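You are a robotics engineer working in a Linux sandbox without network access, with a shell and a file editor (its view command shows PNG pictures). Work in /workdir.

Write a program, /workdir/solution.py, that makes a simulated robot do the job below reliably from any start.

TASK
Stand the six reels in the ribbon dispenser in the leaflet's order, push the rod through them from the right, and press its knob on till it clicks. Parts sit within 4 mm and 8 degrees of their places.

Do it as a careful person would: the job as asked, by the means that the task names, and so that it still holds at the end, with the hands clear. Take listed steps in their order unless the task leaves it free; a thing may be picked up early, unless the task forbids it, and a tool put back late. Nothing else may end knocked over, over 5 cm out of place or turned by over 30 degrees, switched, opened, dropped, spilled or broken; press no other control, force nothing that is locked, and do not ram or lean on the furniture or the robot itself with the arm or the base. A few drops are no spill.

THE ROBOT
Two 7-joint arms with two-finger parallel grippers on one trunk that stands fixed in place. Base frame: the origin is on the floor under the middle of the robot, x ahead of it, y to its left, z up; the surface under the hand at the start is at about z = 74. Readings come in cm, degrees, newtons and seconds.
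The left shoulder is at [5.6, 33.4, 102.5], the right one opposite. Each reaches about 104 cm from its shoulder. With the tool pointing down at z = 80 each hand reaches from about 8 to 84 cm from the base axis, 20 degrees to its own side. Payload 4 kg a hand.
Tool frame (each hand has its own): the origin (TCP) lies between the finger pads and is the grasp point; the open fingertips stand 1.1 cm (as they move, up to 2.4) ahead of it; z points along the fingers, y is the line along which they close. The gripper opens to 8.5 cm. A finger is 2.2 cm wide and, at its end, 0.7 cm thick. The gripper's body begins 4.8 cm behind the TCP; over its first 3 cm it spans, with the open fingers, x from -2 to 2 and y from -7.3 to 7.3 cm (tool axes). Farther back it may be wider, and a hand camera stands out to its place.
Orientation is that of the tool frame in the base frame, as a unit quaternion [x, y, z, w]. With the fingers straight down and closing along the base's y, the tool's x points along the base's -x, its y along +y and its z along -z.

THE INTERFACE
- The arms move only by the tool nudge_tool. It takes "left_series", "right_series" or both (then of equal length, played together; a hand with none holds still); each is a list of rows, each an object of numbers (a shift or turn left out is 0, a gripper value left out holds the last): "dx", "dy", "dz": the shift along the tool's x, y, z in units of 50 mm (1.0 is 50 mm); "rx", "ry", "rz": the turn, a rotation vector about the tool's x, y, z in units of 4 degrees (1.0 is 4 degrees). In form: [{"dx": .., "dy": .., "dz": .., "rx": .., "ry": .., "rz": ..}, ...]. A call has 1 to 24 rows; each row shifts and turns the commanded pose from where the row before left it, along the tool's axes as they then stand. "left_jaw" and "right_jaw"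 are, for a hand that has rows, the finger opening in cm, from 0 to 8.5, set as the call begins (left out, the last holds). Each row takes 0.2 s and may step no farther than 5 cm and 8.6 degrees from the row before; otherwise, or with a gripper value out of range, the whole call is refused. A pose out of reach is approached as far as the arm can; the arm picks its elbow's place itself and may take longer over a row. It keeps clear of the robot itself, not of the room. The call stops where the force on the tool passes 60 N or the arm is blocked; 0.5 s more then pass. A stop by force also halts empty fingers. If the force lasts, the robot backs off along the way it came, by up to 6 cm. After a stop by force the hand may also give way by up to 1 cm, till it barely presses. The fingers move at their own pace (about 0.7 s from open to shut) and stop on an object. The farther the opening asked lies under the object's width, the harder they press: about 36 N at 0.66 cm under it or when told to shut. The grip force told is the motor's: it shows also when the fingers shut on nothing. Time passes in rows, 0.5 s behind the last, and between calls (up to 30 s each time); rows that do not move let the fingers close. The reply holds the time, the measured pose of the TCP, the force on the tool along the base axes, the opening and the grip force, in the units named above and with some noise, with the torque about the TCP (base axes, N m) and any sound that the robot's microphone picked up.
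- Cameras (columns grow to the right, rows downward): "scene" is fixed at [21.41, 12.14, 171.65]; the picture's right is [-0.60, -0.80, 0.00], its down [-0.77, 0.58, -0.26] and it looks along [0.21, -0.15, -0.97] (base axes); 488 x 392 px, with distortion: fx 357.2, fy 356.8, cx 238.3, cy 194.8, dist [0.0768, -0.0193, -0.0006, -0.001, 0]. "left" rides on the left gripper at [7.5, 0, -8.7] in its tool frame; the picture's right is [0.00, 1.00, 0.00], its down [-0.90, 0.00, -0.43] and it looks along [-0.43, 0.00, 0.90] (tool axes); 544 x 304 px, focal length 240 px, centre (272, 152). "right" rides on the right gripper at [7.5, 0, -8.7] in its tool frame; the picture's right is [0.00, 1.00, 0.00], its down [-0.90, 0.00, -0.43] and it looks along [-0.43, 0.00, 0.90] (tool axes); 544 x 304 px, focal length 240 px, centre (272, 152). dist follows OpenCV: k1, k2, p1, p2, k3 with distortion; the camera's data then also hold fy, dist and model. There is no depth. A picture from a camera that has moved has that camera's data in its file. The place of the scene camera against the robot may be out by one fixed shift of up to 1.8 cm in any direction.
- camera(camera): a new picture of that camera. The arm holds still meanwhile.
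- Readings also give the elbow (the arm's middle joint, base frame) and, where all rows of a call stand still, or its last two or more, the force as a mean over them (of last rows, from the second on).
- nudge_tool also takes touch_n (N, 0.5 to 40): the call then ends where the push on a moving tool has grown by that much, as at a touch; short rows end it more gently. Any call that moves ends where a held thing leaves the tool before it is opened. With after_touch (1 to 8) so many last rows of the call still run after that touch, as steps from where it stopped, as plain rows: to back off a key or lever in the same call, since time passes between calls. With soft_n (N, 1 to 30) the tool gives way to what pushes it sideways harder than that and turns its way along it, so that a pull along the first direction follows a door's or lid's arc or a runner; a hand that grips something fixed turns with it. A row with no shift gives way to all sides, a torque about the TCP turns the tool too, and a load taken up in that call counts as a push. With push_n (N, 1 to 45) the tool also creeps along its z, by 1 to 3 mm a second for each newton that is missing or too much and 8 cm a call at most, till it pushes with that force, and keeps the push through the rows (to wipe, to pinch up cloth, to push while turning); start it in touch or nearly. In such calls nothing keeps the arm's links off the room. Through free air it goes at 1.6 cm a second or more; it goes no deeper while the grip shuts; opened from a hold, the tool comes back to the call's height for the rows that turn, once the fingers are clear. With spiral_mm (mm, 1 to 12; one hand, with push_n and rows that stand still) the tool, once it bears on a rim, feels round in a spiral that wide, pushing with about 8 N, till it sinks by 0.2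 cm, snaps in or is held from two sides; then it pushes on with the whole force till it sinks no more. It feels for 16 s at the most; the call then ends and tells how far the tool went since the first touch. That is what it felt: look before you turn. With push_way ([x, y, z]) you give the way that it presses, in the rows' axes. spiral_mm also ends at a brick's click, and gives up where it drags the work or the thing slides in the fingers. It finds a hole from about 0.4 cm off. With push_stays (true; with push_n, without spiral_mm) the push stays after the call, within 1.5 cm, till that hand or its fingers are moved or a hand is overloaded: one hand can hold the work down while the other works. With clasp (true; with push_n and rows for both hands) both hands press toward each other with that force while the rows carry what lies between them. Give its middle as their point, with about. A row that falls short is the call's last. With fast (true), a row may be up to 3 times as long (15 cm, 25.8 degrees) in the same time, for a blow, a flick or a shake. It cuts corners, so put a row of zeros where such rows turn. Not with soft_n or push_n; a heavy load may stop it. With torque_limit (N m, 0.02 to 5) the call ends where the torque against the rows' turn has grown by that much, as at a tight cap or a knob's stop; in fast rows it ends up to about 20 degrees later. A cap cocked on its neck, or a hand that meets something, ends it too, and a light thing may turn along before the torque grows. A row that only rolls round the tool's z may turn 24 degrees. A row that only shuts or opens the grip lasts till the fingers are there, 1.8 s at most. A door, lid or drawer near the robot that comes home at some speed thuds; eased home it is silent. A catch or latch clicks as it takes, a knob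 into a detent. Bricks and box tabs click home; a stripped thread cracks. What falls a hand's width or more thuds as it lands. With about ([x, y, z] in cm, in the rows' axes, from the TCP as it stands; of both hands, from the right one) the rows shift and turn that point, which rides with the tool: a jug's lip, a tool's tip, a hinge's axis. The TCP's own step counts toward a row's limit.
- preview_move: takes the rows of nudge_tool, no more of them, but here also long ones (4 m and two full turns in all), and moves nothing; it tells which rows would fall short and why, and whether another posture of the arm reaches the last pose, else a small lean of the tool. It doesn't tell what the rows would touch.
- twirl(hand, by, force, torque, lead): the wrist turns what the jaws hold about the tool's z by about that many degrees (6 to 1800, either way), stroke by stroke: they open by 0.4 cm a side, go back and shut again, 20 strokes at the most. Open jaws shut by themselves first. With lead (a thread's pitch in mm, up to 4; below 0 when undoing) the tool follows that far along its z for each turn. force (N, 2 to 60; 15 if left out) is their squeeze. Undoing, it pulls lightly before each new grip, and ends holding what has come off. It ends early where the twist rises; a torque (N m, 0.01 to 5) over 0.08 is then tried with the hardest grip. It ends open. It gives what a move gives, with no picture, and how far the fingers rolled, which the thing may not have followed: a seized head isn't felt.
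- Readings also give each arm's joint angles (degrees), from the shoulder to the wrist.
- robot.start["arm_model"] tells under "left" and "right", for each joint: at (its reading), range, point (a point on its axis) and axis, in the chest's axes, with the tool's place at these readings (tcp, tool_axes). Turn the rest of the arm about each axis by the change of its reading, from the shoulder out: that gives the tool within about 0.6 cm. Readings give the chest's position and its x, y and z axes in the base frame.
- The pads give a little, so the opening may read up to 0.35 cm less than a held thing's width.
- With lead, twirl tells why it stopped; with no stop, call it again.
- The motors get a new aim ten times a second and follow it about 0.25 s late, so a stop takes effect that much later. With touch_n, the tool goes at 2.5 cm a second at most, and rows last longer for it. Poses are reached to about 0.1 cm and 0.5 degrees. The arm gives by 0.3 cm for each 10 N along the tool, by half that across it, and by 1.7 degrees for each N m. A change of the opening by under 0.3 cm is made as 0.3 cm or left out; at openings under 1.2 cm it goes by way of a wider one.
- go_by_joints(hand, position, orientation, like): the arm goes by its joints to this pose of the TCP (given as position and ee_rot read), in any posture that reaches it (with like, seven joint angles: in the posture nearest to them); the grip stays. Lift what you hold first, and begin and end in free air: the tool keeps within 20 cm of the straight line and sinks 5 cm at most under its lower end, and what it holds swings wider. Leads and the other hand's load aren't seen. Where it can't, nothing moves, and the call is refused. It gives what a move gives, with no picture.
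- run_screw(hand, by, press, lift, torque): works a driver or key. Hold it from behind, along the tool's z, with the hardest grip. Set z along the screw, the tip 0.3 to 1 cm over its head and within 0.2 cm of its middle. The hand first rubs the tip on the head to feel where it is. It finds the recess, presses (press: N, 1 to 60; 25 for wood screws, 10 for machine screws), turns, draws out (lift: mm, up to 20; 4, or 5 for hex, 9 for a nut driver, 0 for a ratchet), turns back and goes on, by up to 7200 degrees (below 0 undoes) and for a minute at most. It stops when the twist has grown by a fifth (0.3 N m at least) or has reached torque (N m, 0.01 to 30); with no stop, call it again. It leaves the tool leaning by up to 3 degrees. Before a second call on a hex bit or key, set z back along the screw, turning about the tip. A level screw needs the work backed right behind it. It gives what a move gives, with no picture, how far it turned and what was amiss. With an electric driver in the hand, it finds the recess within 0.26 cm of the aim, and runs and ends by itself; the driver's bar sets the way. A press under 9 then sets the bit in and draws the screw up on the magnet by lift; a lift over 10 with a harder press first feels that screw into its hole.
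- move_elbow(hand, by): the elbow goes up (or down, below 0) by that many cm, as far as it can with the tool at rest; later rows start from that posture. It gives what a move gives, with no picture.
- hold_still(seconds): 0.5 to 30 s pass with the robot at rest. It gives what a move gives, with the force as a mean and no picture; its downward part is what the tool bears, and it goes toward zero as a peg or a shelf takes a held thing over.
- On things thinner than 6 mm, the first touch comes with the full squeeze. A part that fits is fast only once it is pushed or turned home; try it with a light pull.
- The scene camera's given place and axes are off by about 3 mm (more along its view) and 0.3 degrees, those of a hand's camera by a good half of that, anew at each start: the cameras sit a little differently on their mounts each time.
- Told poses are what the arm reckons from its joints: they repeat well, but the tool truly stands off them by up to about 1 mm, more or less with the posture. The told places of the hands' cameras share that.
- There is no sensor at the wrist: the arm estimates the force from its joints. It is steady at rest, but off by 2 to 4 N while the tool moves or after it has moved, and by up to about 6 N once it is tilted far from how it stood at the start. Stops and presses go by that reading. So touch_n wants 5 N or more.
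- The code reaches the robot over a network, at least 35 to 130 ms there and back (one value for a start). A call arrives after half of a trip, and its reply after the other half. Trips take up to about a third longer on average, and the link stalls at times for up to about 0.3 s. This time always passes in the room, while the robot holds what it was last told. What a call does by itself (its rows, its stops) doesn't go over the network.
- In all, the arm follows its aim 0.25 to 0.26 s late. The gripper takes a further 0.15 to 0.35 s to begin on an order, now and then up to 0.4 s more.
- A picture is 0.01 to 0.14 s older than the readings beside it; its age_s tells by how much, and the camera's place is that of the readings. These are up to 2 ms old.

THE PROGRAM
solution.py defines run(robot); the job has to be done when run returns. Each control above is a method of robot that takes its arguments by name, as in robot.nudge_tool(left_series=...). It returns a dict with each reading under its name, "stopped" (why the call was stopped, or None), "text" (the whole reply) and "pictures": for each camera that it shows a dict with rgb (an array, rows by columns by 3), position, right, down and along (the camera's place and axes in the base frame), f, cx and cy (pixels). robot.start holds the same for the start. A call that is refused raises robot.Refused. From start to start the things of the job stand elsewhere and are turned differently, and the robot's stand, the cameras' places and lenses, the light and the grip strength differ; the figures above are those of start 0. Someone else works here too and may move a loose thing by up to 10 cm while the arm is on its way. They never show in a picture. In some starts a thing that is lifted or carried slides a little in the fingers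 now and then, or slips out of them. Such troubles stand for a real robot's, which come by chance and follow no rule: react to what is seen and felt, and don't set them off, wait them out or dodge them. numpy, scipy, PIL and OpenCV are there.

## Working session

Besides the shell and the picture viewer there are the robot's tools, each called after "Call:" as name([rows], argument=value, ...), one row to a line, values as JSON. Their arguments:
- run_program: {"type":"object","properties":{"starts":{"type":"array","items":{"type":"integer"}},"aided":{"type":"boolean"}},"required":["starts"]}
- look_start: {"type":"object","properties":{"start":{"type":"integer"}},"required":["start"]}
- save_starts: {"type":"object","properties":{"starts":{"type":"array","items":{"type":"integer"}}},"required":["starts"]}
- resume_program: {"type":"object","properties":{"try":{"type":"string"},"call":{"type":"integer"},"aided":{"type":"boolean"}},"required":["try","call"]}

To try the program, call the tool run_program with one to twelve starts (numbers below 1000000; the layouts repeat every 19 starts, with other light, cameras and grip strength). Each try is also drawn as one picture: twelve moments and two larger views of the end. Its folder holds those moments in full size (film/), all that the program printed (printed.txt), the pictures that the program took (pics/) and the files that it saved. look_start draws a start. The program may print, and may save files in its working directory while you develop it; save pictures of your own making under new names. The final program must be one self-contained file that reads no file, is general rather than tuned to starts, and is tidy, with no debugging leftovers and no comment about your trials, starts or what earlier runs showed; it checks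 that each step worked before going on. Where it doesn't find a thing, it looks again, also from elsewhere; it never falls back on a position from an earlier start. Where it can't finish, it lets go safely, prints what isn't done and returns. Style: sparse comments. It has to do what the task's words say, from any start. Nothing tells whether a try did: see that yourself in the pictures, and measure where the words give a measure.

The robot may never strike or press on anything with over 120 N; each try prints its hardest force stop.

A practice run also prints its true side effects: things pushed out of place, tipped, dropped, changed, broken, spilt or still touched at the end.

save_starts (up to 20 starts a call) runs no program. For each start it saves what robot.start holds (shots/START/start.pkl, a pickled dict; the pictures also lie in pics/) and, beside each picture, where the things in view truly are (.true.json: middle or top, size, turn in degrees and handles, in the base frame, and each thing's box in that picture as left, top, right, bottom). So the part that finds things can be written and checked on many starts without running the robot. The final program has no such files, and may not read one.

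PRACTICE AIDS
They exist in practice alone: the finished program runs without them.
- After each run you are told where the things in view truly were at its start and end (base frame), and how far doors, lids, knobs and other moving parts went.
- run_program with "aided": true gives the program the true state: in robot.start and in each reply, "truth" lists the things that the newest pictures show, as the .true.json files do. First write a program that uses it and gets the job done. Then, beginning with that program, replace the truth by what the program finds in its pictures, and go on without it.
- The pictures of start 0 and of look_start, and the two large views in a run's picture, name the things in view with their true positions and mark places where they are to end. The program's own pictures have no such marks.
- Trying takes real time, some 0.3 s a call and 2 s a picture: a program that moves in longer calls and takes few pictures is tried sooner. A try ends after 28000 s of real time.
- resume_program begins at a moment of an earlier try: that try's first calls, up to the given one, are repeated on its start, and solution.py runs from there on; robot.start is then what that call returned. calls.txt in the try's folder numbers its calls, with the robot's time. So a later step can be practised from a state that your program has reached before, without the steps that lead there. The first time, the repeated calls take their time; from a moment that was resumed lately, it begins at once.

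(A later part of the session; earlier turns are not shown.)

```bash
cd /workdir && cp -r src src_v9 && ls && wc -l src/* && cat src/a_vision.py
```

```text
base.py
build.sh
colstat.py
e1.py
e10.py
e11.py
e12.py
e13.py
e14.py
e15.py
e16.py
e17.py
e18.py
e19.py
e2.py
e20.py
e3.py
e4.py
e5.py
e6.py
e7.py
e8.py
e9.py
ed.py
meas.py
meas2.py
meas3.py
meas4.py
mont.py
moves.py
off.py
ov.py
pics
plan.py
runs
shots
slides.py
solution.py
src
src_v1
src_v2
src_v3
src_v4
src_v5
src_v6
src_v7
src_v8
src_v9
start0
t1.py
t10.py
t11.py
t12.py
t13.py
t14.py
t15.py
t16.py
t17.py
t18.py
t19.py
t2.py
t20.py
t21.py
t22.py
t23.py
t24.py
t25.py
t26.py
t27.py
t28.py
t29.py
t3.py
t30.py
t31.py
t32.py
t33.py
t34.py
t35.py
t36.py
t4.py
t5.py
t6.py
t7.py
t8.py
t9.py
tomo.py
tomo2.py
zoom.py
  599 src/a_vision.py
  204 src/b_motion.py
  691 src/c_job.py
  118 src/d_dev.py
   39 src/x_knob.py
   20 src/x_probe.py
   70 src/x_rod.py
 1741 total
"""Stand six reels in a ribbon dispenser, push the rod through and press its knob on.

Lengths are in cm, angles in degrees, poses are 4 x 4 matrices. Every part has its own
y along its axis; the dispenser's y points to the left and its origin lies between its holes.
"""
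import collections
import contextlib
import itertools

import cv2
import numpy as np
from scipy.optimize import linear_sum_assignment
from scipy.spatial.transform import Rotation

X, Y, Z = np.eye(3)
TABLE_Z = 74.0
BOARD_HEIGHT, BOARD_HALF = 0.6, (15.0, 30.0)
HOLE_HEIGHT, HALF_LENGTH, HALF_WIDTH, WALL = 3.9, 11.7, 3.4, 0.9
SLOT_PITCH = 3.4
REEL_RADIUS, REEL_WIDTH = 2.7, 2.0
SHAFT_RADIUS, SHAFT_LENGTH, HANDLE_RADIUS, HANDLE_LENGTH = 0.4, 24.6, 0.88, 3.4
KNOB_RADIUS, KNOB_LENGTH = 1.0, 2.2
KNOB_SEAT = SHAFT_LENGTH - HALF_LENGTH
LAST_GAP = 10.3
# How far from an outline edges are sought, round by round, when a pose is known only roughly (px).
WIDE = (8, 6, 4, 3, 2, 1.5)
REEL_TINTS = ("white", "brown", "pink", "purple", "teal", "yellow")

# Colour classes as (least hue, most hue, least saturation, most saturation) in log chroma,
# taken against the board's mat.
TINTS = {
    "teal": (150, 200, 0.22, 9), "purple": (40, 75, 0.3, 9), "pink": (2, 33, 0.24, 0.62),
    "red": (-14, 17, 0.62, 9), "brown": (-43, -14, 0.24, 0.8), "yellow": (-86, -65, 0.46, 9),
    "brass": (-84, -55, 0.3, 9),
}


def unit(v):
    return v / np.maximum(np.linalg.norm(v, axis=-1, keepdims=True), 1e-9)


def shift(x=0.0, y=0.0, z=0.0):
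    pose = np.eye(4)
    pose[:3, 3] = x, y, z
    return pose


def spin(rotvec):
    pose = np.eye(4)
    pose[:3, :3] = Rotation.from_rotvec(rotvec, degrees=True).as_matrix()
    return pose


def placed(point, yaw=0.0, rise=0.0):
    return shift(*point) @ spin(Z * yaw) @ spin(X * rise)


def carry(pose, points):
    return np.asarray(points, float) @ pose[:3, :3].T + pose[:3, 3]


def inverse(pose):
    return np.linalg.inv(pose)


def origin(pose):
    return pose[:3, 3].copy()


def yaw_of(pose):
    return np.degrees(np.arctan2(-pose[0, 1], pose[1, 1]))


def rise_of(pose):
    return np.degrees(np.arcsin(np.clip(pose[2, 1], -1, 1)))


def tilt_of(pose):
    return np.degrees(np.arccos(np.clip(pose[2, 2], -1, 1)))


def wrap(angle, middle=0.0, period=360.0):
    return (angle - middle + period / 2) % period - period / 2 + middle


def rotvec_of(pose):
    return Rotation.from_matrix(pose[:3, :3]).as_rotvec(degrees=True)


def ramp(value, width):
    return np.clip(value / width + 0.5, 0, 1)


class Box:
    def __init__(self, low, high):
        self.low, self.high = np.minimum(low, high), np.maximum(low, high)
        self.corners = np.array(list(itertools.product(*zip(self.low, self.high))))

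    def blocks(self, points, eye):
        way = eye - points + 1e-9
        a, b = (self.low + 0.03 - points) / way, (self.high - 0.03 - points) / way
        return np.minimum(a, b).max(1).clip(0) < np.maximum(a, b).min(1).clip(None, 1)


class Lines:
    """Straight edges. With a tint they bound a patch of that colour around `centre`."""

    def __init__(self, segments, spacing, tint=None, centre=(0, 0, 0)):
        self.tint, self.centre = tint, np.array(centre, float)
        points, tangents = [], []
        for a, b in np.array(segments, float):
            count = max(2, round(np.linalg.norm(b - a) / spacing))
            points.append(a + np.outer((np.arange(count) + 0.5) / count, b - a))
            tangents.append(np.tile(unit(b - a), (count, 1)))
        self.points, self.tangents = np.vstack(points), np.vstack(tangents)

    def outline(self, eye):
        return self.points, self.tangents


class Cylinder:
    """`hollow` is how far its mantle lies below its rims."""

    def __init__(self, radius, start, end, tint=None, bevel=0.05, rims=(0, 1), hollow=0.0, spacing=0.3):
        self.radius, self.ends, self.tint = radius, (start, end), tint
        self.bevel, self.rims, self.hollow = bevel, rims, hollow
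        self.centre = Y * (start + end) / 2
        angles = np.linspace(0, 2 * np.pi, int(16 + 5 * radius / spacing), endpoint=False)
        self.ring = np.stack([np.cos(angles), 0 * angles, np.sin(angles)], 1)
        self.corners = np.vstack([self.ring * radius + Y * y for y in self.ends])

    def outline(self, eye):
        """The silhouette as seen from `eye`."""
        radius, ends = self.radius - self.bevel, (self.ends[0] + self.bevel, self.ends[1] - self.bevel)
        points, tangents = [], []
        for k in self.rims:
            cap_seen = (eye[1] - ends[k]) * (2 * k - 1) > 0
            ring = self.ring[(self.ring @ eye > radius) != cap_seen]
            points.append(ring * radius + Y * ends[k])
            tangents.append(np.cross(ring, Y))
        distance, radius = np.hypot(eye[0], eye[2]), radius - self.hollow
        if distance > radius:
            along = np.linspace(ends[0] + 0.25, ends[1] - 0.25, int(5 + 2.5 * (ends[1] - ends[0])))
            for side in (1, -1):
                angle = np.arctan2(eye[2], eye[0]) + side * np.arccos(radius / distance)
                points.append(np.outer(along, Y) + radius * np.array([np.cos(angle), 0, np.sin(angle)]))
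                tangents.append(np.tile(Y, (len(along), 1)))
        points, tangents = np.vstack(points), np.vstack(tangents)
        outward = unit(np.cross(tangents, eye - points))
        outward *= np.sign((outward * (points - self.centre)).sum(1, keepdims=True))
        return points + self.bevel * outward, tangents

    def blocks(self, points, eye):
        way = eye - points + 1e-9
        a, b = ((y - points[:, 1]) / way[:, 1] for y in (self.ends[0] + self.bevel, self.ends[1] - self.bevel))
        first, last = np.minimum(a, b).clip(0), np.maximum(a, b).clip(None, 1)
        flat, flat_way = points[:, ::2], way[:, ::2]
        nearest = np.clip(-(flat * flat_way).sum(1) / (flat_way ** 2).sum(1), first, last)
        distance = np.linalg.norm(flat + flat_way * nearest[:, None], axis=1)
        return (first < last) & (distance < self.radius - self.hollow - self.bevel)


class Shape:
    """`rate` makes one figure of how much of each part's outline is found."""

    def __init__(self, parts, solids=None, rate=min):
        self.parts, self.solids, self.rate = parts, parts if solids is None else solids, rate


def dispenser_shape():
    """The labelled side, which is the lower one, lies toward -x."""
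    w, outer, inner, foot, top = HALF_WIDTH, HALF_LENGTH, HALF_LENGTH - WALL, -HOLE_HEIGHT, 1.6
    ends, solids = [], [Box((-w, -outer, foot), (w, outer, -REEL_RADIUS))]
    for s in (1, -1):
        ends += [[(-w, s * y, z), (w, s * y, z)] for y, z in ((outer, top), (inner, top), (outer, foot))]
        for x in (w, -w):
            ends += [[(x, s * inner, top), (x, s * outer, top)], [(x, s * outer, foot), (x, s * outer, top)]]
        solids += [Box((-w, s * inner, foot), (w, s * outer, top))]
    solids += [Box((x, -outer, foot), (np.sign(x) * w, outer, z)) for x, z in ((-3.1, 0.3), (-2.78, -0.08), (3.1, 1.1))]
    rims = (-w, 0.3), (-3.1, 0.3), (-2.78, -0.08), (w, 1.1), (3.1, 1.1), (-w, foot), (w, foot)
    sides = [[(x, -inner, z), (x, inner, z)] for x, z in rims]
    ring = Cylinder(0.5, 0, 0).ring[::2] * 0.5
    holes = [[a + Y * y, b + Y * y] for y in (outer, -outer) for a, b in zip(ring, np.roll(ring, 1, 0))]
    parts = [Lines(ends + holes, 0.3), Lines(sides, 0.9)]
    return Shape(parts, solids, rate=lambda shares: np.cbrt(shares[0] ** 2 * shares[1]))


def board_shape():
    corners = [(14.4 * x, 29.4 * y, 0) for x, y in ((1, 1), (1, -1), (-1, -1), (-1, 1), (1, 1))]
    return Shape([Lines(list(zip(corners, corners[1:])), 0.8, "dark")], [])


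def pads_shape():
    """The outline of the fully open finger pads, in the tool frame."""
    inner, half, tip, corner, outer, root = 4.258, 1.066, 1.111, 0.934, 4.93, -2.608
    edges = np.array([
        [(-half, inner, -2.4), (-half, inner, 0.5)], [(-0.6, inner, tip), (0.6, inner, tip)],
        [(1.0, inner + 0.1, corner), (1.0, inner + 0.6, corner)], [(half, outer, 0.25), (half, outer, 0.7)],
        [(-half, inner + 0.1, root), (-half, inner + 0.4, root)]])
    return Shape([Lines(edges * (1, s, 1), 0.12, "dark", (0, s * 4.6, -0.8)) for s in (1, -1)], [])


def reel_shape(tint):
    return Shape([Cylinder(REEL_RADIUS, -REEL_WIDTH / 2, REEL_WIDTH / 2, tint, hollow=0.27)])


def knob_shape(tint):
    """Its bore opens toward -y."""
    return Shape([Cylinder(KNOB_RADIUS, -KNOB_LENGTH / 2, KNOB_LENGTH / 2, tint, bevel=0.25, spacing=0.1)])


DISPENSER, BOARD, PADS = dispenser_shape(), board_shape(), pads_shape()
SHAPES = {tint: reel_shape(tint) for tint in REEL_TINTS}
SHAPES["knob"], BARE_KNOB = knob_shape("red"), knob_shape(None)
# The rod's origin is its tip.
SHAFT = Shape([Cylinder(SHAFT_RADIUS, -SHAFT_LENGTH, 0, "brass", bevel=0.15, rims=(1,))])
TIP = Shape([Cylinder(SHAFT_RADIUS, -1.0, 0, "brass", bevel=0.15, rims=(1,), spacing=0.1)])
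HANDLE = Shape([Cylinder(HANDLE_RADIUS, -SHAFT_LENGTH - HANDLE_LENGTH, -SHAFT_LENGTH, "brown", bevel=0.2)])
SHAPES["rod"] = Shape(SHAFT.parts + HANDLE.parts)
MOUNT = shift(7.51, 0, -8.68) @ spin(Y * -25.5) @ spin(Z * 90)


def fingertip(opening):
    """How far the fingertips stand ahead of the TCP."""
    return np.sqrt(5.7 ** 2 - (opening / 2 - 0.62) ** 2) - 3.3


class View:
    """A hand camera's picture, with the camera's pose."""

    def __init__(self, picture, tool, mount, opening):
        self.eye = tool @ mount
        self.focal, self.middle = picture["f"], np.array([picture["cx"], picture["cy"]]) - 0.5
        raw = np.asarray(picture["rgb"], np.float32)
        self.rgb = cv2.GaussianBlur(raw, (0, 0), 0.6)
        self.log = np.log(cv2.GaussianBlur(raw, (0, 0), 0.8) + 4)
        self.chroma = self.log[..., ::2] - self.log[..., 1:2]
        self.maps = {}
        self.free = np.ones(raw.shape[:2], np.uint8)
        half, tip = opening / 2, fingertip(opening)
        for s in (1, -1):
            finger = Box((-1.1, s * half, tip - 3.8), (1.1, s * (half + 1.4), tip))
            knuckle = Box((-1.5, s * (half + 0.4), tip - 5.0), (1.7, s * (half + 2.9), tip - 3.0))
            link = Box((-1.5, s * 1.5, -7.0), (2.0, s * 6.8, -6.0))
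            self.hide(carry(tool, finger.corners))
            self.hide(carry(tool, np.vstack([knuckle.corners, link.corners])))

    def balance(self, board, fallback):
        """Take colours against the board's mat; returns the mat's own, or `fallback` if little of it shows."""
        inner = self.cover(carry(board, np.array([(1, 1, 0), (1, -1, 0), (-1, -1, 0), (-1, 1, 0)]) * (13, 28, 0)))
        chroma = self.chroma[inner & self.free > 0]
        if len(chroma):
            chroma = chroma[np.linalg.norm(chroma - np.median(chroma, axis=0), axis=1) < 0.2]
        mat = np.median(chroma, axis=0) if len(chroma) > 25000 else fallback
        self.chroma -= np.float32(mat)
        return mat

    def project(self, points):
        local = carry(inverse(self.eye), points)
        return local[..., :2] / np.maximum(local[..., 2:], 0.5) * self.focal + self.middle

    def on_level(self, pixel, z):
        ray = self.eye[:3, :3] @ np.append((np.array(pixel) - self.middle) / self.focal, 1)
        return origin(self.eye) + ray * (z - self.eye[2, 3]) / min(ray[2], -0.05)

    def cover(self, points):
        mask = np.zeros_like(self.free)
        hull = cv2.convexHull(np.round(self.project(points).clip(-4000, 4000) * 8).astype(np.int32))
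        return cv2.fillConvexPoly(mask, hull, 1, shift=3)

    def hide(self, points):
        self.free[cv2.dilate(self.cover(points), np.ones((3, 3))) > 0] = 0

    def sample(self, image, pixels, border=cv2.BORDER_REPLICATE):
        pixels = np.float32(pixels if pixels.ndim == 3 else pixels[:, None])
        return cv2.remap(image, pixels, None, cv2.INTER_LINEAR, borderMode=border)

    def shows(self, pixels):
        inside = ((pixels > 2) & (pixels < np.array(self.free.shape[::-1]) - 3)).all(1)
        return inside & (self.sample(self.free, pixels)[:, 0] > 0)

    def map(self, tint):
        """How much each pixel belongs to a colour class, from 0 to 1."""
        if tint not in self.maps:
            if tint == "dark":
                found = 1 - self.rgb.mean(2) / np.percentile(self.rgb, 90)
            elif tint == "white":
                # White is a little more magenta than the mat and bluer than wood, in warm or cool light.
                red, blue = cv2.split(cv2.GaussianBlur(self.chroma, (0, 0), 0.8))
                light = self.log.mean(2)
                found = (ramp(0.038 - abs(0.82 * red + 0.57 * blue - 0.072), 0.025)
                         * ramp(0.07 - abs(blue - 0.05), 0.03) * ramp(light - np.median(light) + 1.0, 0.3))
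            else:
                low, high, least, most = TINTS[tint]
                saturation = np.linalg.norm(self.chroma, axis=2)
                hue = wrap(np.degrees(np.arctan2(self.chroma[..., 1], self.chroma[..., 0])), (low + high) / 2)
                found = (ramp(np.minimum(hue - low, high - hue), 8)
                         * ramp(saturation - least, 0.6 * least) * ramp(most - saturation, 0.1))
            self.maps[tint] = np.float32(found)
        return self.maps[tint]

    def edges(self, tint, pixels, normals, reach):
        """The offset to the best edge along each normal, and whether there is one."""
        steps = np.arange(-reach - 0.75, reach + 0.76, 0.25)
        line = pixels[:, None] + normals[:, None] * steps[:, None]
        aside = (normals[:, ::-1] * (1, -1))[:, None]
        image = self.map(tint) if tint else self.rgb
        profile = sum(self.sample(image, line + k * aside) for k in (-1, 0, 1)) / 3
        drop = profile[:, :-6] - profile[:, 6:]
        if not tint:
            drop = 2.5 * np.linalg.norm(drop, axis=2) / (profile.mean((1, 2))[:, None] + 30)
        steps = steps[3:-3]
        inner = drop[:, 1:-1]
        peaks = (inner >= drop[:, :-2]) & (inner > drop[:, 2:])
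        merit = peaks * inner * (1 - 0.5 * (steps[1:-1] / reach) ** 2)
        rows, best = np.arange(len(drop)), merit.argmax(1) + 1
        a, b, c = (drop[rows, best + k] for k in (-1, 0, 1))
        offset = steps[best] + 0.125 * (a - c) / np.minimum(a - 2 * b + c, -1e-6)
< truncated lines 416-421 >
...angents = part.outline(carry(inverse(pose), origin(view.eye)))
    ahead, points = carry(pose, points + 0.01 * tangents), carry(pose, points)
    pixels = view.project(points)
    normals = unit(view.project(ahead) - pixels)[:, ::-1] * (1, -1)
    normals[((pixels - view.project(carry(pose, part.centre))) * normals).sum(1) < 0] *= -1
    seen = view.shows(pixels)
    for other, other_pose in [(shape, pose), *blockers]:
        back = inverse(other_pose)
        for solid in other.solids:
            seen &= ~solid.blocks(carry(back, points), carry(back, origin(view.eye)))
    return points[seen], pixels[seen], normals[seen]


def fit(views, shape, pose, freedom, reaches=(4, 3, 2, 1.5), about=None, blockers=()):
    """Fit a shape's outline to the pictures' edges.

    `freedom` tells how far it may be expected to shift along and turn round the axes of the frame
    `about`. Returns the pose and the share of the outline that lies on an edge.
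    """
    about = pose if about is None else about
    # The seventh unknown is how much colour patches are swollen by blur.
    stiffness = np.diag(1 / np.maximum([*freedom, 1.0], 1e-4) ** 2)
    moved = np.zeros(7)
    for reach in reaches:
        rows = []
        for view, (index, part) in itertools.product(views, enumerate(shape.parts)):
            points, pixels, normals = seen_outline(view, shape, part, pose, blockers)
            if len(points):
                pull = np.stack([((view.project(points + 0.01 * axis) - pixels) * normals).sum(1) * 100
                                 for axis in about[:3, :3].T], 1)
                twist = np.radians(np.cross(carry(inverse(about), points), pull))
                constants = np.tile((part.tint in (*TINTS, "white"), index), (len(points), 1))
                rows.append(np.column_stack([pull, twist, constants, *view.edges(part.tint, pixels, normals, reach)]))
        if sum(map(len, rows)) < 12:
            return pose, 0.0
        rows, step = np.vstack(rows), np.zeros(7)
        slopes, (indices, offsets, found) = rows[:, :7], rows[:, 7:].T
        for scale in np.array([1, 0.6, 0.35, 0.25]) * reach:
            weighted = slopes.T * found / (1 + ((offsets - slopes @ step) / scale) ** 2)
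            step = np.linalg.solve(weighted @ slopes + stiffness, weighted @ offsets - stiffness @ moved)
        moved[:6] += step[:6]
        pose = about @ shift(*step[:3]) @ spin(step[3:6]) @ inverse(about) @ pose
    hits = found * (abs(offsets - slopes @ step) < 0.5 * reach)
    return pose, shape.rate([hits[indices == k].sum() / ((indices == k).sum() + 3) for k in range(len(shape.parts))])


def best_fit(views, shape, starts, freedom, *more, **options):
    return max((fit(views, shape, start, freedom, *more, **options) for start in starts), key=lambda found: found[1])


def scan(views, shape, centre, reach, yaws, cell=0.25, keep=4):
    """Search a level area for a shape's top outline; returns the likeliest poses, best first."""
    groups = {}
    for part in shape.parts:
        points, tangents = part.outline(Z * 1e4)
        for point, tangent in zip(points, tangents):
            across = int(abs(tangent[0]) > 0.7)
            if point[2] > -1 and abs(tangent[2]) < 0.7:
                sign = np.sign((point - part.centre)[across])
                groups.setdefault((part.tint, round(point[2] * 2) / 2, across), []).append((*point[:2], sign))
    size = np.ceil(abs(np.vstack(list(groups.values()))[:, :2]).max(0) / cell).astype(int) + 1
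    span = round(reach / cell)
    grid = np.dstack(np.meshgrid(*(np.arange(-n, n + 1) * cell for n in size + span), indexing="ij"))
    found = []
    for yaw in yaws:
        frame, total = placed(centre, yaw), 0
        for view, ((tint, z, across), members) in itertools.product(views, groups.items()):
            pixels = view.project(carry(frame, np.dstack([grid, np.full(grid.shape[:2], z)])))
            plan = cv2.GaussianBlur(view.sample(view.map(tint) if tint else view.rgb, pixels), (0, 0), 0.8)
            slope = [cv2.Sobel(plan, -1, k, 1 - k, ksize=1) for k in (across, 1 - across)]
            if tint:
                edge = -np.clip(slope[0] * 5, -1, 1)
            else:
                own, other = (np.linalg.norm(s, axis=2) / (plan.mean(2) + 30) for s in slope)
                edge = (own - other) / (own + other + 0.25)
            edge *= view.sample(view.free, pixels, cv2.BORDER_CONSTANT)
            kernel = np.zeros(2 * size + 1, np.float32)
            for x, y, sign in members:
                kernel[round(x / cell) + size[0], round(y / cell) + size[1]] += sign if tint else 1
            total = total + cv2.filter2D(edge, -1, kernel)[size[0]:-size[0], size[1]:-size[1]]
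        best = np.array(np.unravel_index(total.argmax(), total.shape))
        found.append((total.max(), frame @ shift(*(best - span) * cell)))
    return [pose for _, pose in sorted(found, key=lambda item: -item[0])[:keep]]


def patches(view, tint, least_area, most=5, thinnest=2):
    """The largest patches of a colour, as (convex mask, centre pixel)."""
    mask = cv2.morphologyEx(np.uint8(view.map(tint) > 0.5) & view.free, cv2.MORPH_OPEN, np.ones((thinnest, thinnest)))
    outlines = cv2.findContours(mask, cv2.RETR_EXTERNAL, cv2.CHAIN_APPROX_SIMPLE)[0]
    found = []
    for outline in sorted(outlines, key=cv2.contourArea, reverse=True)[:most]:
        if cv2.contourArea(outline) >= least_area:
            patch = cv2.fillConvexPoly(np.zeros_like(mask), cv2.convexHull(outline), 1)
            found.append((patch, np.argwhere(patch).mean(0)[::-1]))
    return found


def meet(views, pixels):
    """The point that the pictures show at these pixels."""
    sights = [unit(view.on_level(pixel, 0) - origin(view.eye)) for view, pixel in zip(views, pixels)]
    across = [np.eye(3) - np.outer(sight, sight) for sight in sights]
    return np.linalg.solve(sum(across), sum(a @ origin(view.eye) for a, view in zip(across, views)))


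def overlap(view, body, pose, patch):
    cover = view.cover(carry(pose, body.corners))
    return np.count_nonzero(cover & patch) / max(1, np.count_nonzero(cover & view.free | patch))


def filled(view, tint, pose, radius=2.5):
    """How much of the top of a round part at `pose` shows that colour."""
    eye = carry(inverse(pose), origin(view.eye))
    angles = np.arctan2(eye[0], eye[2]) + np.linspace(-0.6, 0.6, 9)
    points = radius * np.array([(np.sin(angle), y, np.cos(angle)) for angle in angles for y in (-0.24, 0, 0.24)])
    return view.sample(view.map(tint), view.project(carry(pose, points)), cv2.BORDER_CONSTANT).mean()


def ground(board, point):
    """The height of the board or the table under a point."""
    return board[2, 3] - BOARD_HEIGHT * np.any(abs(carry(inverse(board), point)[:2]) > BOARD_HALF)


def near_board(board, point):
    x, y, _ = carry(inverse(board), point)
    return -BOARD_HALF[0] - 13 < x < BOARD_HALF[0] + 2 and abs(y) < BOARD_HALF[1] + 13


def find_board(views, centre):
    poses = scan(views, BOARD, centre, 30, np.arange(-20, 21, 2), cell=0.4, keep=3)
    return best_fit(views, BOARD, poses, [1, 1, 0.5, 0, 0, 2])


def best_dispenser(views, starts, contents, held=()):
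    """`contents` are the shapes that stand in it, with their poses in its frame."""
    fits = (fit(views, DISPENSER, start, [0.3, 0.3, 0.1, 0, 0, 1.5], (3, 2, 1.5, 1.5),
                blockers=[*held, *((shape, start @ pose) for shape, pose in contents)]) for start in starts)
    pose, support = max(fits, key=lambda found: found[1])
    pose[2, 3] = starts[0][2, 3]
    return pose, support


def follow_dispenser(views, pose, contents, held):
    """The dispenser's pose, given that it is still within a centimetre of `pose`."""
    starts = [pose @ shift(x, y) for x in (0, -0.4, 0.4) for y in np.linspace(-1, 1, 7)]
    return best_dispenser(views, starts, contents, held)


def find_dispenser(views, centre, reach, yaws, contents, flips=(0,)):
    starts = [pose @ shift(x) @ spin(Z * flip) for pose in scan(views, DISPENSER, centre, reach, yaws, keep=3)
              for x in (-0.8, -0.4, 0, 0.4, 0.8) for flip in flips]
    return best_dispenser(views, starts, contents)


def tilted_dispenser(view, level):
    """The dispenser with one side on something, from the level pose that looks most like it."""
    sight = origin(view.eye) - origin(level)
    choices = itertools.product((0.5, 1.8), (-0.8, 0, 0.8), (-6, 0, 6), range(-20, 21, 10), (0, 180))
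    starts = [shift(*sight / sight[2] * lift) @ level @ shift(x) @ spin((pitch, roll, 0)) @ spin(Z * flip)
              for lift, x, pitch, roll, flip in choices]
    return best_fit([view], DISPENSER, starts, [0.4, 0.4, 0.5, 2, 4, 1.5], (4, 3, 2, 1.5, 1.5))


def shove(before, after, dispenser, end):
    """How far the dispenser has slid along its axis between two pictures that show one end from the same place."""
    top = dispenser @ shift(0, end * (HALF_LENGTH - 1.2), 1.6)
    x, y, width, height = cv2.boundingRect(before.cover(carry(top, Box((-3.7, -2, 0), (3.7, 2, 0)).corners)))
    match = cv2.matchTemplate(after.rgb, before.rgb[y:y + height, x:x + width], cv2.TM_CCOEFF_NORMED)
    pixel = before.project(origin(top)) + cv2.minMaxLoc(match)[3] - (x, y)
    return carry(inverse(top), after.on_level(pixel, top[2, 3]))[1]


def labelled(view, pose):
    """Whether the dispenser's wall toward -x bears the label, which is less red than the wall beside it."""
    def redness(span):
        points = [(-HALF_WIDTH, s * y, z) for y in np.linspace(*span, 12) for s in (1, -1) for z in (-1, -1.4, -1.8)]
        return view.sample(view.chroma, view.project(carry(pose, points)))[..., 0].mean()

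    return redness((7, 10)) - redness((0, 5.5)) > 0.12


def find_round(view, shape, board, raised=0.0):
    """A reel or the knob: on its rim, on a face or leaning; `raised` is how high its holder may keep it."""
    body = shape.parts[0]
    rests = [(body.radius + lift, yaw, 0) for lift in {0, raised} for yaw in range(-90, 90, 15)]
    rests += [(body.ends[1], 0, 90)] + [(0.7 * (body.radius + body.ends[1]), yaw, 45) for yaw in range(0, 360, 30)]
    guesses = []
    for patch, centre in patches(view, body.tint, 30):
        point = view.on_level(centre, board[2, 3] + body.radius)
        if near_board(board, point):
            for height, yaw, rise in rests:
                pose = placed(view.on_level(centre, ground(board, point) + height), yaw_of(board) + yaw, rise)
                guesses.append((overlap(view, body, pose, patch) - 0.1 * (rise == 45), rise, pose, patch))
    best = None, 0.0
    for _, rise, pose, patch in sorted(guesses, key=lambda guess: -guess[0])[:5]:
        freedom = [0.6, 0.6, 0.01, 8 * (rise == 45), 0, 8 * (rise < 90)]
        pose, support = fit([view], shape, pose, freedom, (6, 4, 3, 2), placed(origin(pose), yaw_of(pose)))
        score = overlap(view, body, pose, patch) - 0.1 * (rise == 45)
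        if support > 0.4 and score > max(0.6, best[1]):
            best = pose, score
    return best[0]


def find_fallen(views, shape, point):
    """A reel that lies anyhow near a point, from pictures taken from several sides."""
    body, found = shape.parts[0], []
    for view in views:
        found += [(view, patch, centre) for patch, centre in patches(view, body.tint, 200, thinnest=7)
                  if np.linalg.norm(view.on_level(centre, point[2]) - point) < 4][:1]
    if len(found) < 2:
        return None
    point = meet([view for view, *_ in found], [centre for *_, centre in found])

    def score(pose):
        return np.mean([overlap(view, body, pose, patch) for view, patch, _ in found])

    starts = [placed(point, yaw, rise) for yaw in range(0, 360, 20) for rise in (5, 25, 45, 65, 82)]
    starts = sorted(starts, key=score)[-6:]
    pose = max((fit(views, shape, start, [0.6, 0.6, 0.6, 8, 0, 8], (10, *WIDE))[0] for start in starts), key=score)
    return pose if score(pose) > 0.65 else None


def bore_shade(views, knob):
    """How much darker than its ring the middle of the knob's -y face is."""
    view = max(views, key=lambda view: -unit(carry(inverse(knob), origin(view.eye)))[1])

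    def redness(xs):
        return view.sample(view.log, view.project(carry(knob, [(x, -KNOB_LENGTH / 2, 0) for x in xs])))[..., 0].mean()

    return redness((-0.65, -0.55, 0.55, 0.65)) - redness((-0.12, 0, 0.12))


def find_rod(view, board):
    best = None, 0.3
    yaws, along = np.radians(np.arange(360)), np.arange(3, SHAFT_LENGTH, 0.3)
    for (patch, centre), height in itertools.product(patches(view, "brown", 30), (1.0, 2.0)):
        point = view.on_level(centre, board[2, 3] + height)
        if not near_board(board, point):
            continue
        rays = point + np.stack([-np.sin(yaws), np.cos(yaws), 0 * yaws], 1)[:, None] * along[:, None]
        yaw = view.sample(view.map("brass"), view.project(rays), cv2.BORDER_CONSTANT).sum(1).argmax()
        pose = placed(point, yaw) @ shift(0, SHAFT_LENGTH + HANDLE_LENGTH / 2)
        pose, support = fit([view], SHAPES["rod"], pose, [0.5, 0.5, 0.2, 0.5, 0, 2], about=placed(point, yaw))
        if support > best[1] and overlap(view, HANDLE.parts[0], pose, patch) > 0.5:
            best = pose, support
    return best[0]


def find_tip(views, dispenser):
    """The rod in the shade between the last reel and the wall, where it is the yellowest spot."""
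    pixels = []
    for view in views:
        gap = view.cover(carry(dispenser @ shift(0, LAST_GAP), Box((-0.8, -0.5, -0.8), (0.8, 0.2, 0.8)).corners)) > 0
        yellowness = view.rgb[gap] @ (0.5, 0.5, -1)
        weights = np.maximum(yellowness - (np.median(yellowness) + yellowness.max()) / 2, 1e-6)
        pixels.append(np.average(np.argwhere(gap), 0, weights)[::-1])
    return meet(views, pixels)


def read_order(view, level):
    """The reels' colours, from the knob's end on, in the leaflet's picture of the finished dispenser."""
    maps = np.dstack([view.map(tint) for tint in REEL_TINTS[1:]])
    maps = np.dstack([(1 - maps.max(2)) * (view.log.mean(2) > np.median(view.log) - 0.5), maps])
    places = (2.5 - np.arange(6)) * SLOT_PITCH
    best = None, 0.5
    for (_, knob), (_, handle) in itertools.product(patches(view, "red", 4, 10), patches(view, "brown", 4, 20)):
        knob, handle = view.on_level(knob, level), view.on_level(handle, level)
        if not 8 < np.linalg.norm(knob - handle) < 20:
            continue
        line = knob + np.outer((KNOB_SEAT - places) / (KNOB_SEAT + HALF_LENGTH + HANDLE_LENGTH / 2), handle - knob)
        across = np.cross(handle - knob, Z) * 0.04
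        pixels = view.project(line[:, None] + np.outer((-1, 0, 1), across))
        shares = np.column_stack([view.sample(np.float32(tint), pixels).mean(1) for tint in maps.transpose(2, 0, 1)])
        slots, tints = linear_sum_assignment(shares, maximize=True)
        if shares[slots, tints].min() > best[1] and view.shows(pixels[:, 1]).all():
            best = [REEL_TINTS[k] for k in tints], shares[slots, tints].min()
    return best[0]
```

```bash
cd /workdir && cat src/b_motion.py && cat src/d_dev.py && cat ov.py && cat plan.py
```

```text
DOWN = spin(Y * 180)
WRIST_BACK, WRIST_REACH = 31.0, (28.0, 70.0)
POSTURE = [0, 15, 0, 90, 0, 80, 90]
TRAVEL_Z = TABLE_Z + 15
OPEN = 8.5


class Trouble(Exception):
    """A step that did not work."""


def called(name):
    return f"{name} reel" if name in REEL_TINTS else name


def facing(point, yaw, pitch=0.0, lean=0.0):
    """A tool pose: fingers down and rolled by `yaw`, then swung round y by `pitch` and round x by `lean`."""
    return shift(*point) @ spin((lean, pitch, 0)) @ spin(Z * yaw) @ DOWN


def back(distance):
    return shift(0, 0, -distance)


def apart(a, b):
    """The distance and the angle between two poses."""
    between = inverse(a) @ b
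    return np.linalg.norm(origin(between)), np.linalg.norm(rotvec_of(between))


def clearance(tool, opening, things):
    """Roughly, the least distance from a hand to some shapes at their poses."""
    points = np.vstack([carry(inverse(tool) @ pose, part.outline(Z * 100)[0])
                        for shape, pose in things for part in shape.parts])
    balls = [((0, s * (opening / 2 + out), z), radius) for s in (1, -1)
             for out, z, radius in ((0.4, 1, 0.9), (0.5, -1, 1.1), (1.7, -3.5, 2))]
    balls += [((7.5, 0, -9.5), 3), ((0, 0, -7), 4), ((0, 0, -12), 4.5), ((0, 0, -18), 5)]
    return min(np.linalg.norm(points - centre, axis=1).min() - radius for centre, radius in balls)


class Rig:
    def __init__(self, robot):
        self.robot, self.reply, self.heard = robot, robot.start, []
        self.left, self.right = Hand(self, "left"), Hand(self, "right")

    def nudge(self, **arguments):
        try:
            self.reply = self.robot.nudge_tool(**arguments)
        except self.robot.Refused as refusal:
            raise Trouble(f"a move was refused: {refusal}") from refusal
        self.heard += [line for line in self.reply["text"].splitlines() if line.startswith("heard")]

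    def check_loads(self):
        for hand in (self.left, self.right):
            told = f"({hand.side} hand): the held thing left" in (self.reply["stopped"] or "")
            if hand.load and (told or hand.opening < hand.jaw + 0.2):
                name, hand.load = hand.load, None
                raise Trouble(f"the {called(name)} has slipped out of the {hand.side} hand")


class Hand:
    def __init__(self, rig, side):
        self.rig, self.side, self.sign = rig, side, 1 if side == "left" else -1
        self.shoulder = np.array(rig.reply["chest position"]) + rig.reply["arm_model"][side]["point"][1]
        self.aim, self.mount, self.mat_chroma = self.pose, MOUNT, np.array([0, -0.06])
        # What it holds, that thing's pose in the tool frame, and the tool's pose when taking it.
        self.load = self.grip = self.taken_at = None
        self.jaw = OPEN

    def reading(self, name):
        return self.rig.reply[f"{self.side}_{name}"]

    @property
    def pose(self):
        return shift(*self.reading("position")) @ spin(Rotation.from_quat(self.reading("ee_rot")).as_rotvec(True))

    @property
    def opening(self):
        return self.reading("opening")

    @property
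    def other(self):
        return self.rig.right if self is self.rig.left else self.rig.left

    @property
    def held(self):
        return self.pose @ self.grip

    def calibrate(self, picture):
        """Find how the camera sits on the hand from the open fingers in its picture."""
        view = View(picture, np.eye(4), MOUNT, self.opening)
        view.free[:] = 1
        pads, support = fit([view], PADS, np.eye(4), [0.12, 0.12, 0.17, 0.1, 0.1, 0.1], WIDE, MOUNT)
        if support > 0.6:
            self.mount = inverse(pads) @ MOUNT

    def view(self, picture=None):
        picture = picture or self.rig.robot.camera(camera=self.side)["pictures"][self.side]
        return View(picture, self.pose, self.mount, self.opening)

    def angles(self, pose):
        """The inverse of `facing`, with the yaw inside this wrist's range."""
        swing = unit(np.cross(-Z, pose[:3, 2])) * np.degrees(np.arccos(np.clip(-pose[2, 2], -1, 1)))
        return np.array([wrap(yaw_of(spin(-swing) @ pose), 140 * self.sign), swing[1], swing[0]])

    def span(self, pose):
        return np.linalg.norm(carry(pose, -Z * WRIST_BACK) - self.shoulder)

    def stretch(self, pose):
        """How far the wrist would be outside its easy reach."""
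        return max(WRIST_REACH[0] - self.span(pose), self.span(pose) - WRIST_REACH[1])

    def easy(self, frame, relative, swing=(0, -40, 0)):
        """`frame @ relative`, swung round the frame by as little of `swing` as the reach allows."""
        shares = sorted(np.linspace(-1, 1, 21), key=abs)
        poses = [frame @ spin(np.multiply(swing, share)) @ relative for share in shares]
        return next((pose for pose in poses if self.stretch(pose) <= 0), min(poses, key=self.stretch))

    def settle(self):
        """Take up the posture, elbow up, in which the wrist has the range that `angles` assumes."""
        for x, y, z in ((40, 30, 30), (44, 24, 34), (36, 36, 38), (46, 36, 28)):
            goal = facing((x, y * self.sign, TABLE_Z + z), 90 * self.sign)
            try:
                self.rig.reply = self.rig.robot.go_by_joints(
                    hand=self.side, position=origin(goal).tolist(), like=POSTURE,
                    orientation=Rotation.from_matrix(goal[:3, :3]).as_quat().tolist())
            except self.rig.robot.Refused:
                continue
            self.aim = self.pose
            if np.allclose(self.reading("joint angles"), POSTURE, atol=90):
                return

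    def unwind(self):
        """Take up that posture again if a steep tilt has turned the wrist over."""
        *_, roll, bend, _ = self.reading("joint angles")
        if not self.load and (bend < 0 or abs(roll) > 120):
            self.move(shift(0, 0, max(0, TABLE_Z + 28 - self.aim[2, 3])) @ self.aim)
            self.settle()

    def path(self, goals, step, swing):
        """Poses from the commanded one through the goals, at most a step and a swing apart."""
        path = [self.aim]
        for goal in goals:
            start, way = origin(path[-1]), origin(goal) - origin(path[-1])
            angles, turn = self.angles(path[-1]), self.angles(goal) - self.angles(path[-1])
            count = int(max(np.linalg.norm(way) / step, np.linalg.norm(turn) / swing)) + 1
            path += [facing(start + way * k / count, *(angles + turn * k / count)) for k in range(1, count + 1)]
        return path

    def series(self, path):
        steps = [inverse(a) @ b for a, b in zip(path[:24], path[1:25])]
        rows = [np.r_[origin(step) / 5, rotvec_of(step) / 4].tolist() for step in steps]
        return {f"{self.side}_series": [dict(zip(("dx", "dy", "dz", "rx", "ry", "rz"), row)) for row in rows]}

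    def reaches(self, *goals):
        try:
            preview = self.rig.robot.preview_move(**self.series(self.path(goals, 25, 45)))
        except self.rig.robot.Refused:
            return False
        return "every row is in reach" in preview["text"]

    def move(self, *goals, jaw=None, step=4.5, rest=2, **options):
        """Go through the goals; tells whether nothing stopped the move."""
        path = self.path(goals or [self.aim], step, 7.5)
        path += path[-1:] * rest
        if jaw is not None:
            options[f"{self.side}_jaw"] = self.jaw = jaw
        while len(path) > 1:
            self.rig.nudge(**self.series(path), **options)
            stopped, path = self.rig.reply["stopped"], path[min(24, len(path) - 1):]
            self.aim = self.pose if stopped else path[0]
            self.rig.check_loads()
            if stopped:
                return False
        return True

    def set_jaw(self, opening):
        self.move(jaw=opening, rest=0)

    def go(self, *goals, **options):
        """A move through free air that has to arrive."""
        for _ in range(3):
            if not self.move(*goals, **options):
                raise Trouble(f"the {self.side} hand was stopped: {self.rig.reply['stopped']}")
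            distance, angle = apart(self.pose, goals[-1])
            if distance < 0.3 and angle < 1.2:
                return
            self.aim, goals = self.pose, goals[-1:]
        raise Trouble(f"the {self.side} hand can't reach {origin(goals[-1]).round()}")

    def travel(self, goal, height=TRAVEL_Z, **options):
        """Go to a pose by way of a height that clears everything on the board."""
        lifted = [shift(0, 0, max(0, height - pose[2, 3])) @ pose for pose in (self.aim, goal)]
        self.go(*lifted, goal, **options)

    def trim(self, point, within):
        """Shift the hand till the held thing's origin is on a point."""
        for _ in range(6):
            error = point - origin(self.held)
            if np.hypot(error[0], error[2]) < within:
                break
            self.move(shift(*0.6 * error) @ self.aim)


# ---- development tail ----
import pickle as _pk, time as _time, traceback as _tb
np.set_printoptions(suppress=True, precision=2, linewidth=200)
_run, _log, _T, _job = run, [], {}, [None]
def _f(x):
    if isinstance(x, np.ndarray) and x.shape == (4, 4): return f"{origin(x)} yaw {yaw_of(x):.1f} rise {rise_of(x):.1f}"
    if isinstance(x, (tuple, list)): return "(" + ", ".join(map(_f, x)) + ")"
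    if isinstance(x, (float, np.floating)): return f"{x:.2f}"
    if isinstance(x, Hand): return x.side
    if isinstance(x, View): return f"v{x.n}"
    return str(x) if not callable(x) else ""
import builtins as _b
_out = []
def print(*a):
    line = " ".join(_f(x) for x in a); _out.append(line)
    if not line.startswith((" ", "[")): _b.print(f"{_calls[0]}:", line)
def _true(key):
    for n, t in _T.items():
        if key in n and "leaflet" not in n and not (key == "rod" and "knob" in n) and not (key == "dispenser" and "rod" in n): return f"TRUE {t['centre']} {t['yaw']} {t['tilt']}"
    return ""
def _wrap(owner, name, show=None):
    old = getattr(owner, name) if owner else globals()[name]
    def new(*a, **k):
        if show is None: print(f"[{_calls[0]}] {name}", *a[1:3])
        r = old(*a, **k)
        if show: print(f"   {name}", *show(a, r))
        return r
    setattr(owner, name, new) if owner else globals().__setitem__(name, new)
_calls = [0]
class _Robot:
    def __init__(s, r): s.r = r; s.start = r.start; s.Refused = r.Refused
    def __getattr__(s, n):
        f = getattr(s.r, n)
        def g(**k):
            _calls[0] += 1
            r = f(**k)
            for t in r.get("truth", None) or []: _T[t["name"]] = t
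            extra = [l for l in r["text"].split("\n") if l.startswith(("heard", "stopped")) or "short" in l]
            if extra: _out.append(f"      !{_calls[0]} {[e[:190] for e in extra]} {r.get('left_joint angles')} {r.get('right_joint angles')}")
            return r
        return g
_view = Hand.view
def _v(self, picture=None):
    picture = picture or self.rig.robot.camera(camera=self.side)["pictures"][self.side]
    v = _view(self, picture); v.n = len(_log); j = _job[0]
    _log.append(dict(pic=dict(rgb=cv2.imencode(".png", np.asarray(picture["rgb"]))[1], f=picture["f"], cx=picture["cx"], cy=picture["cy"]), tool=self.pose, mount=self.mount, opening=self.opening, side=self.side, joints=self.reading("joint angles"), mat=self.mat_chroma, call=_calls[0],
                     truth=dict(_T), board=j.board, dispenser=j.dispenser, seated=set(j.seated), order=j.order, held={h.side: (h.load, h.held) for h in (j.left, j.right) if h.load}))
    return v
Hand.view = _v
_init = Job.__init__
def _i(self, robot): _job[0] = self; _init(self, robot)
Job.__init__ = _i
for _n in ("read_leaflet", "straighten", "stand_reel", "thread_rod", "bring_rod", "retake_rod", "turn_over", "inspect", "take_knob", "press_knob", "search", "search_dispenser", "take", "put_back"):
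    if hasattr(Job, _n): _wrap(Job, _n)
_wrap(Job, "spot", lambda a, r: (a[1], a[2], r, _true(a[2])))
_wrap(Hand, "settle")
_wrap(Job, "measure_rod", lambda a, r: (inverse(a[0].dispenser) @ r,))
_wrap(Job, "measure_tip", lambda a, r: (inverse(a[0].dispenser) @ r, "believed", origin(inverse(a[0].dispenser) @ a[0].right.held), _true("rod")))
_wrap(Job, "feed_rod", lambda a, r: (a[1:], r, a[0].along(a[0].right), origin(a[0].dispenser), _true("dispenser")))
_wrap(None, "shove", lambda a, r: (a[0], a[1], r))
_pw, _SKEW = Job.pass_wall, []
def _pass_wall(self):
    if self.along(self.right) < 10.7:
        if _SKEW:
            x, z = _SKEW.pop(0); h = self.right; p = carry(h.held, -Y * 22.4)
            h.move(shift(*p) @ spin(np.degrees([z / 22.4, 0, -x / 22.4])) @ shift(*-p) @ h.aim, step=1); print("SKEW", x, z)
        if _PROBE:
            d = self.dispenser; self.measure_tip(); self.dispenser = d
    return _pw(self)
Job.pass_wall, _PROBE = _pass_wall, False
_wrap(Job, "tip_aside", lambda a, r: (r,))
_wrap(Job, "knob_in_hand", lambda a, r: (r,))
_wrap(Job, "slide", lambda a, r: (a[1], a[2], a[0].along(a[1]), a[1].reading("force")))
_wrap(Hand, "set_jaw", lambda a, r: (a[1], a[0].opening, a[0].reading("grasp_force")))
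_wrap(None, "filled", lambda a, r: (a[0], a[1], r))
_wrap(Job, "survey", lambda a, r: (a[1], r, _true(a[1])))
_wrap(None, "find_board", lambda a, r: (a[0], r, _true("board")))
_wrap(None, "find_dispenser", lambda a, r: (a[0], r, _true("dispenser")))
_wrap(None, "follow_dispenser", lambda a, r: (a[0], r, _true("dispenser")))
_wrap(None, "read_order", lambda a, r: (a[0], r))
# scenario: (load, nth move while holding it, share of the way, tilt before letting go)
_plan, _count, _move = [], collections.Counter(), Hand.move
def _m(self, *goals, **k):
    if self.load: _count[self.load] += 1
    for name, n, share, tilt in _plan:
        if name == self.load and (_count[name] == n or isinstance(n, float) and (name, n) not in _count and _job[0].rod_in and _job[0].along(self) > n):
            _count[name, n] = 1
            path = self.path(goals or [self.aim], 1, 3)
            _move(self, *path[1:max(2, int(len(path) * share))][::3], path[max(1, int(len(path) * share) - 1)], rest=0)
            if tilt == "lose":
                print("DROP", name, self.held); self.load = None; self.set_jaw(3.5); _move(self, self.aim @ back(4)); raise Trouble("emulated loss")
            if isinstance(tilt, tuple): _move(self, shift(*tilt) @ self.aim)
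            elif tilt:
                c = origin(self.held); _move(self, shift(*c) @ spin(self.held[:3, 0] * tilt) @ shift(*-c) @ self.aim)
            print("DROP", name, self.held)
            jaw = self.jaw; s = self.series([self.aim, self.aim])
            self.rig.nudge(**s, **{self.side + "_jaw": min(8.5, jaw + 2.5)}); self.rig.nudge(**s, **{self.side + "_jaw": jaw})
            self.rig.check_loads()
    return _move(self, *goals, **k)
Hand.move = _m
_PLANS = {}
def run(robot):
    for t in robot.start.get("truth", []):
        if "board" in t["name"]: _plan.extend(next((p for c, p in _PLANS.items() if np.allclose(c, t["centre"][:2], atol=0.25)), []))
    _SKEW.extend(p[2] for p in _plan if p[0] == "skew")
    t0 = _time.process_time()
    try: _run(_Robot(robot))
    except Exception: _b.print(_tb.format_exc())
    finally:
        if "truth" in robot.start:
            for t in robot.camera(camera="scene")["truth"]: _T[t["name"]] = t
            d = _T["ribbon dispenser"]; D = inverse(placed((*d["centre"][:2], 78.5), d["yaw"] + 90))
            got = np.array([carry(D, t["centre"]) for k in (*(c + " " for c in ("white", "teal", "yellow", "pink", "brown", "purple")), "dispenser rod", "rod knob") for n, t in _T.items() if n.startswith(k)])
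            want = np.outer([8.5, 5.1, 1.7, -1.7, -5.1, -8.5, -1.2, 12.8], Y)
            _b.print("GOOD" if got.shape == want.shape and abs(got - want).max() < 0.5 else "BAD", "knob-rod", round(np.linalg.norm(got[-1] - got[-2]), 2), end=" ")
        _pk.dump(_log, open("views.pkl", "wb")); open("log.txt", "w").write("\n".join(_out) + "\n"); _b.print("cpu", round(_time.process_time() - t0), "views", len(_log), "END", "snapped" if _job[0].snapped else "NOT DONE")
import sys,pickle,glob,time,json
import numpy as np, cv2
from mont import mont
_src=''.join(open(f'/workdir/src/{n}.py').read() for n in ('a_vision','b_motion','c_job'))
exec(compile(_src,'sol','exec'),globals())
np.set_printoptions(suppress=True,precision=2,linewidth=200)
_L={}
def log(run):
    if run not in _L: _L[run]=pickle.load(open(glob.glob(f'/workdir/runs/{run:03d}_*/views.pkl' if isinstance(run,int) else '/workdir/runs/%03d_start%d/views.pkl'%tuple(map(int,run.split('.'))))[0],'rb'))
    return _L[run]
def V(run,n,bal=True):
    e=log(run)[n]; p=dict(e['pic']); p['rgb']=cv2.imdecode(p['rgb'],1)
    v=View(p,e['tool'],e['mount'],e['opening']); v.e=e; v.raw=p['rgb']
    if bal and e['board'] is not None: v.balance(e['board'],e['mat'])
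    return v
def true(v,key):
    for n,t in v.e['truth'].items():
        if key in n and 'leaflet' not in n and not (key=='rod' and 'knob' in n) and not (key=='dispenser' and 'rod' in n): return t
COL=dict(teal=(200,200,0),purple=(255,0,130),pink=(200,150,255),red=(0,0,255),brown=(30,70,140),yellow=(0,255,255),brass=(0,140,0),white=(255,255,255))
def paint(v,tints=('white','brass','teal','purple','pink','red','brown','yellow')):
    o=np.zeros(v.rgb.shape)
    for t in tints:
        m=v.map(t)[...,None]; o=o*(1-m)+m*np.array(COL[t])
    return o.astype(np.uint8)
def draw(v,items=(),s=2,mask=False,base=None,label=None):
    im=v.raw[:,:,::-1].copy() if base is None else base.copy()
    if mask: im[v.free==0,2]=np.minimum(im[v.free==0,2],200)+50
    im=cv2.resize(im,None,fx=s,fy=s,interpolation=cv2.INTER_CUBIC)
    for sh,pose,*bl in items:
        for part in sh.parts:
            for q in seen_outline(v,sh,part,pose,*bl)[1]: cv2.circle(im,tuple(((q+.5)*s*16).astype(int)),12,(0,255,0),-1,cv2.LINE_AA,4)
    if label is not None: cv2.putText(im,str(label),(5,15),0,.5,(0,255,255))
    return im
def save(ims,cols=2,name='m1',scale=1): cv2.imwrite(f'/workdir/pics/{name}.png',mont(ims,cols,scale))
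if __name__=='__main__':
    r=sys.argv[1]; r=r if '.' in r else int(r); ns=[int(a) for a in sys.argv[2:] if a!='p']
    if 'p' in sys.argv: save(sum(([draw(V(r,n),s=1.5,label=n),draw(V(r,n),s=1.5,base=paint(V(r,n)))] for n in ns),[]))
    else: save([draw(V(r,n),s=1,label=n) for n in ns],3)
import sys,re,json,glob
def centre(k):
    for f in glob.glob(f'/workdir/shots/{k%19}/pics/*.true.json')+glob.glob(f'/workdir/shots/{k%19+19}/pics/*.true.json'):
        j=json.load(open(f)); j=j if isinstance(j,list) else j.get('things',j)
        for t in j:
            if 'board' in t['name']: return tuple(t['centre'][:2])
p={centre(k):v for k,v in eval(sys.argv[1]).items()}
s=open('/workdir/solution.py').read().replace('_PLANS = {}','_PLANS = '+repr(p)); open('/workdir/solution.py','w').write(s); print(p)
```

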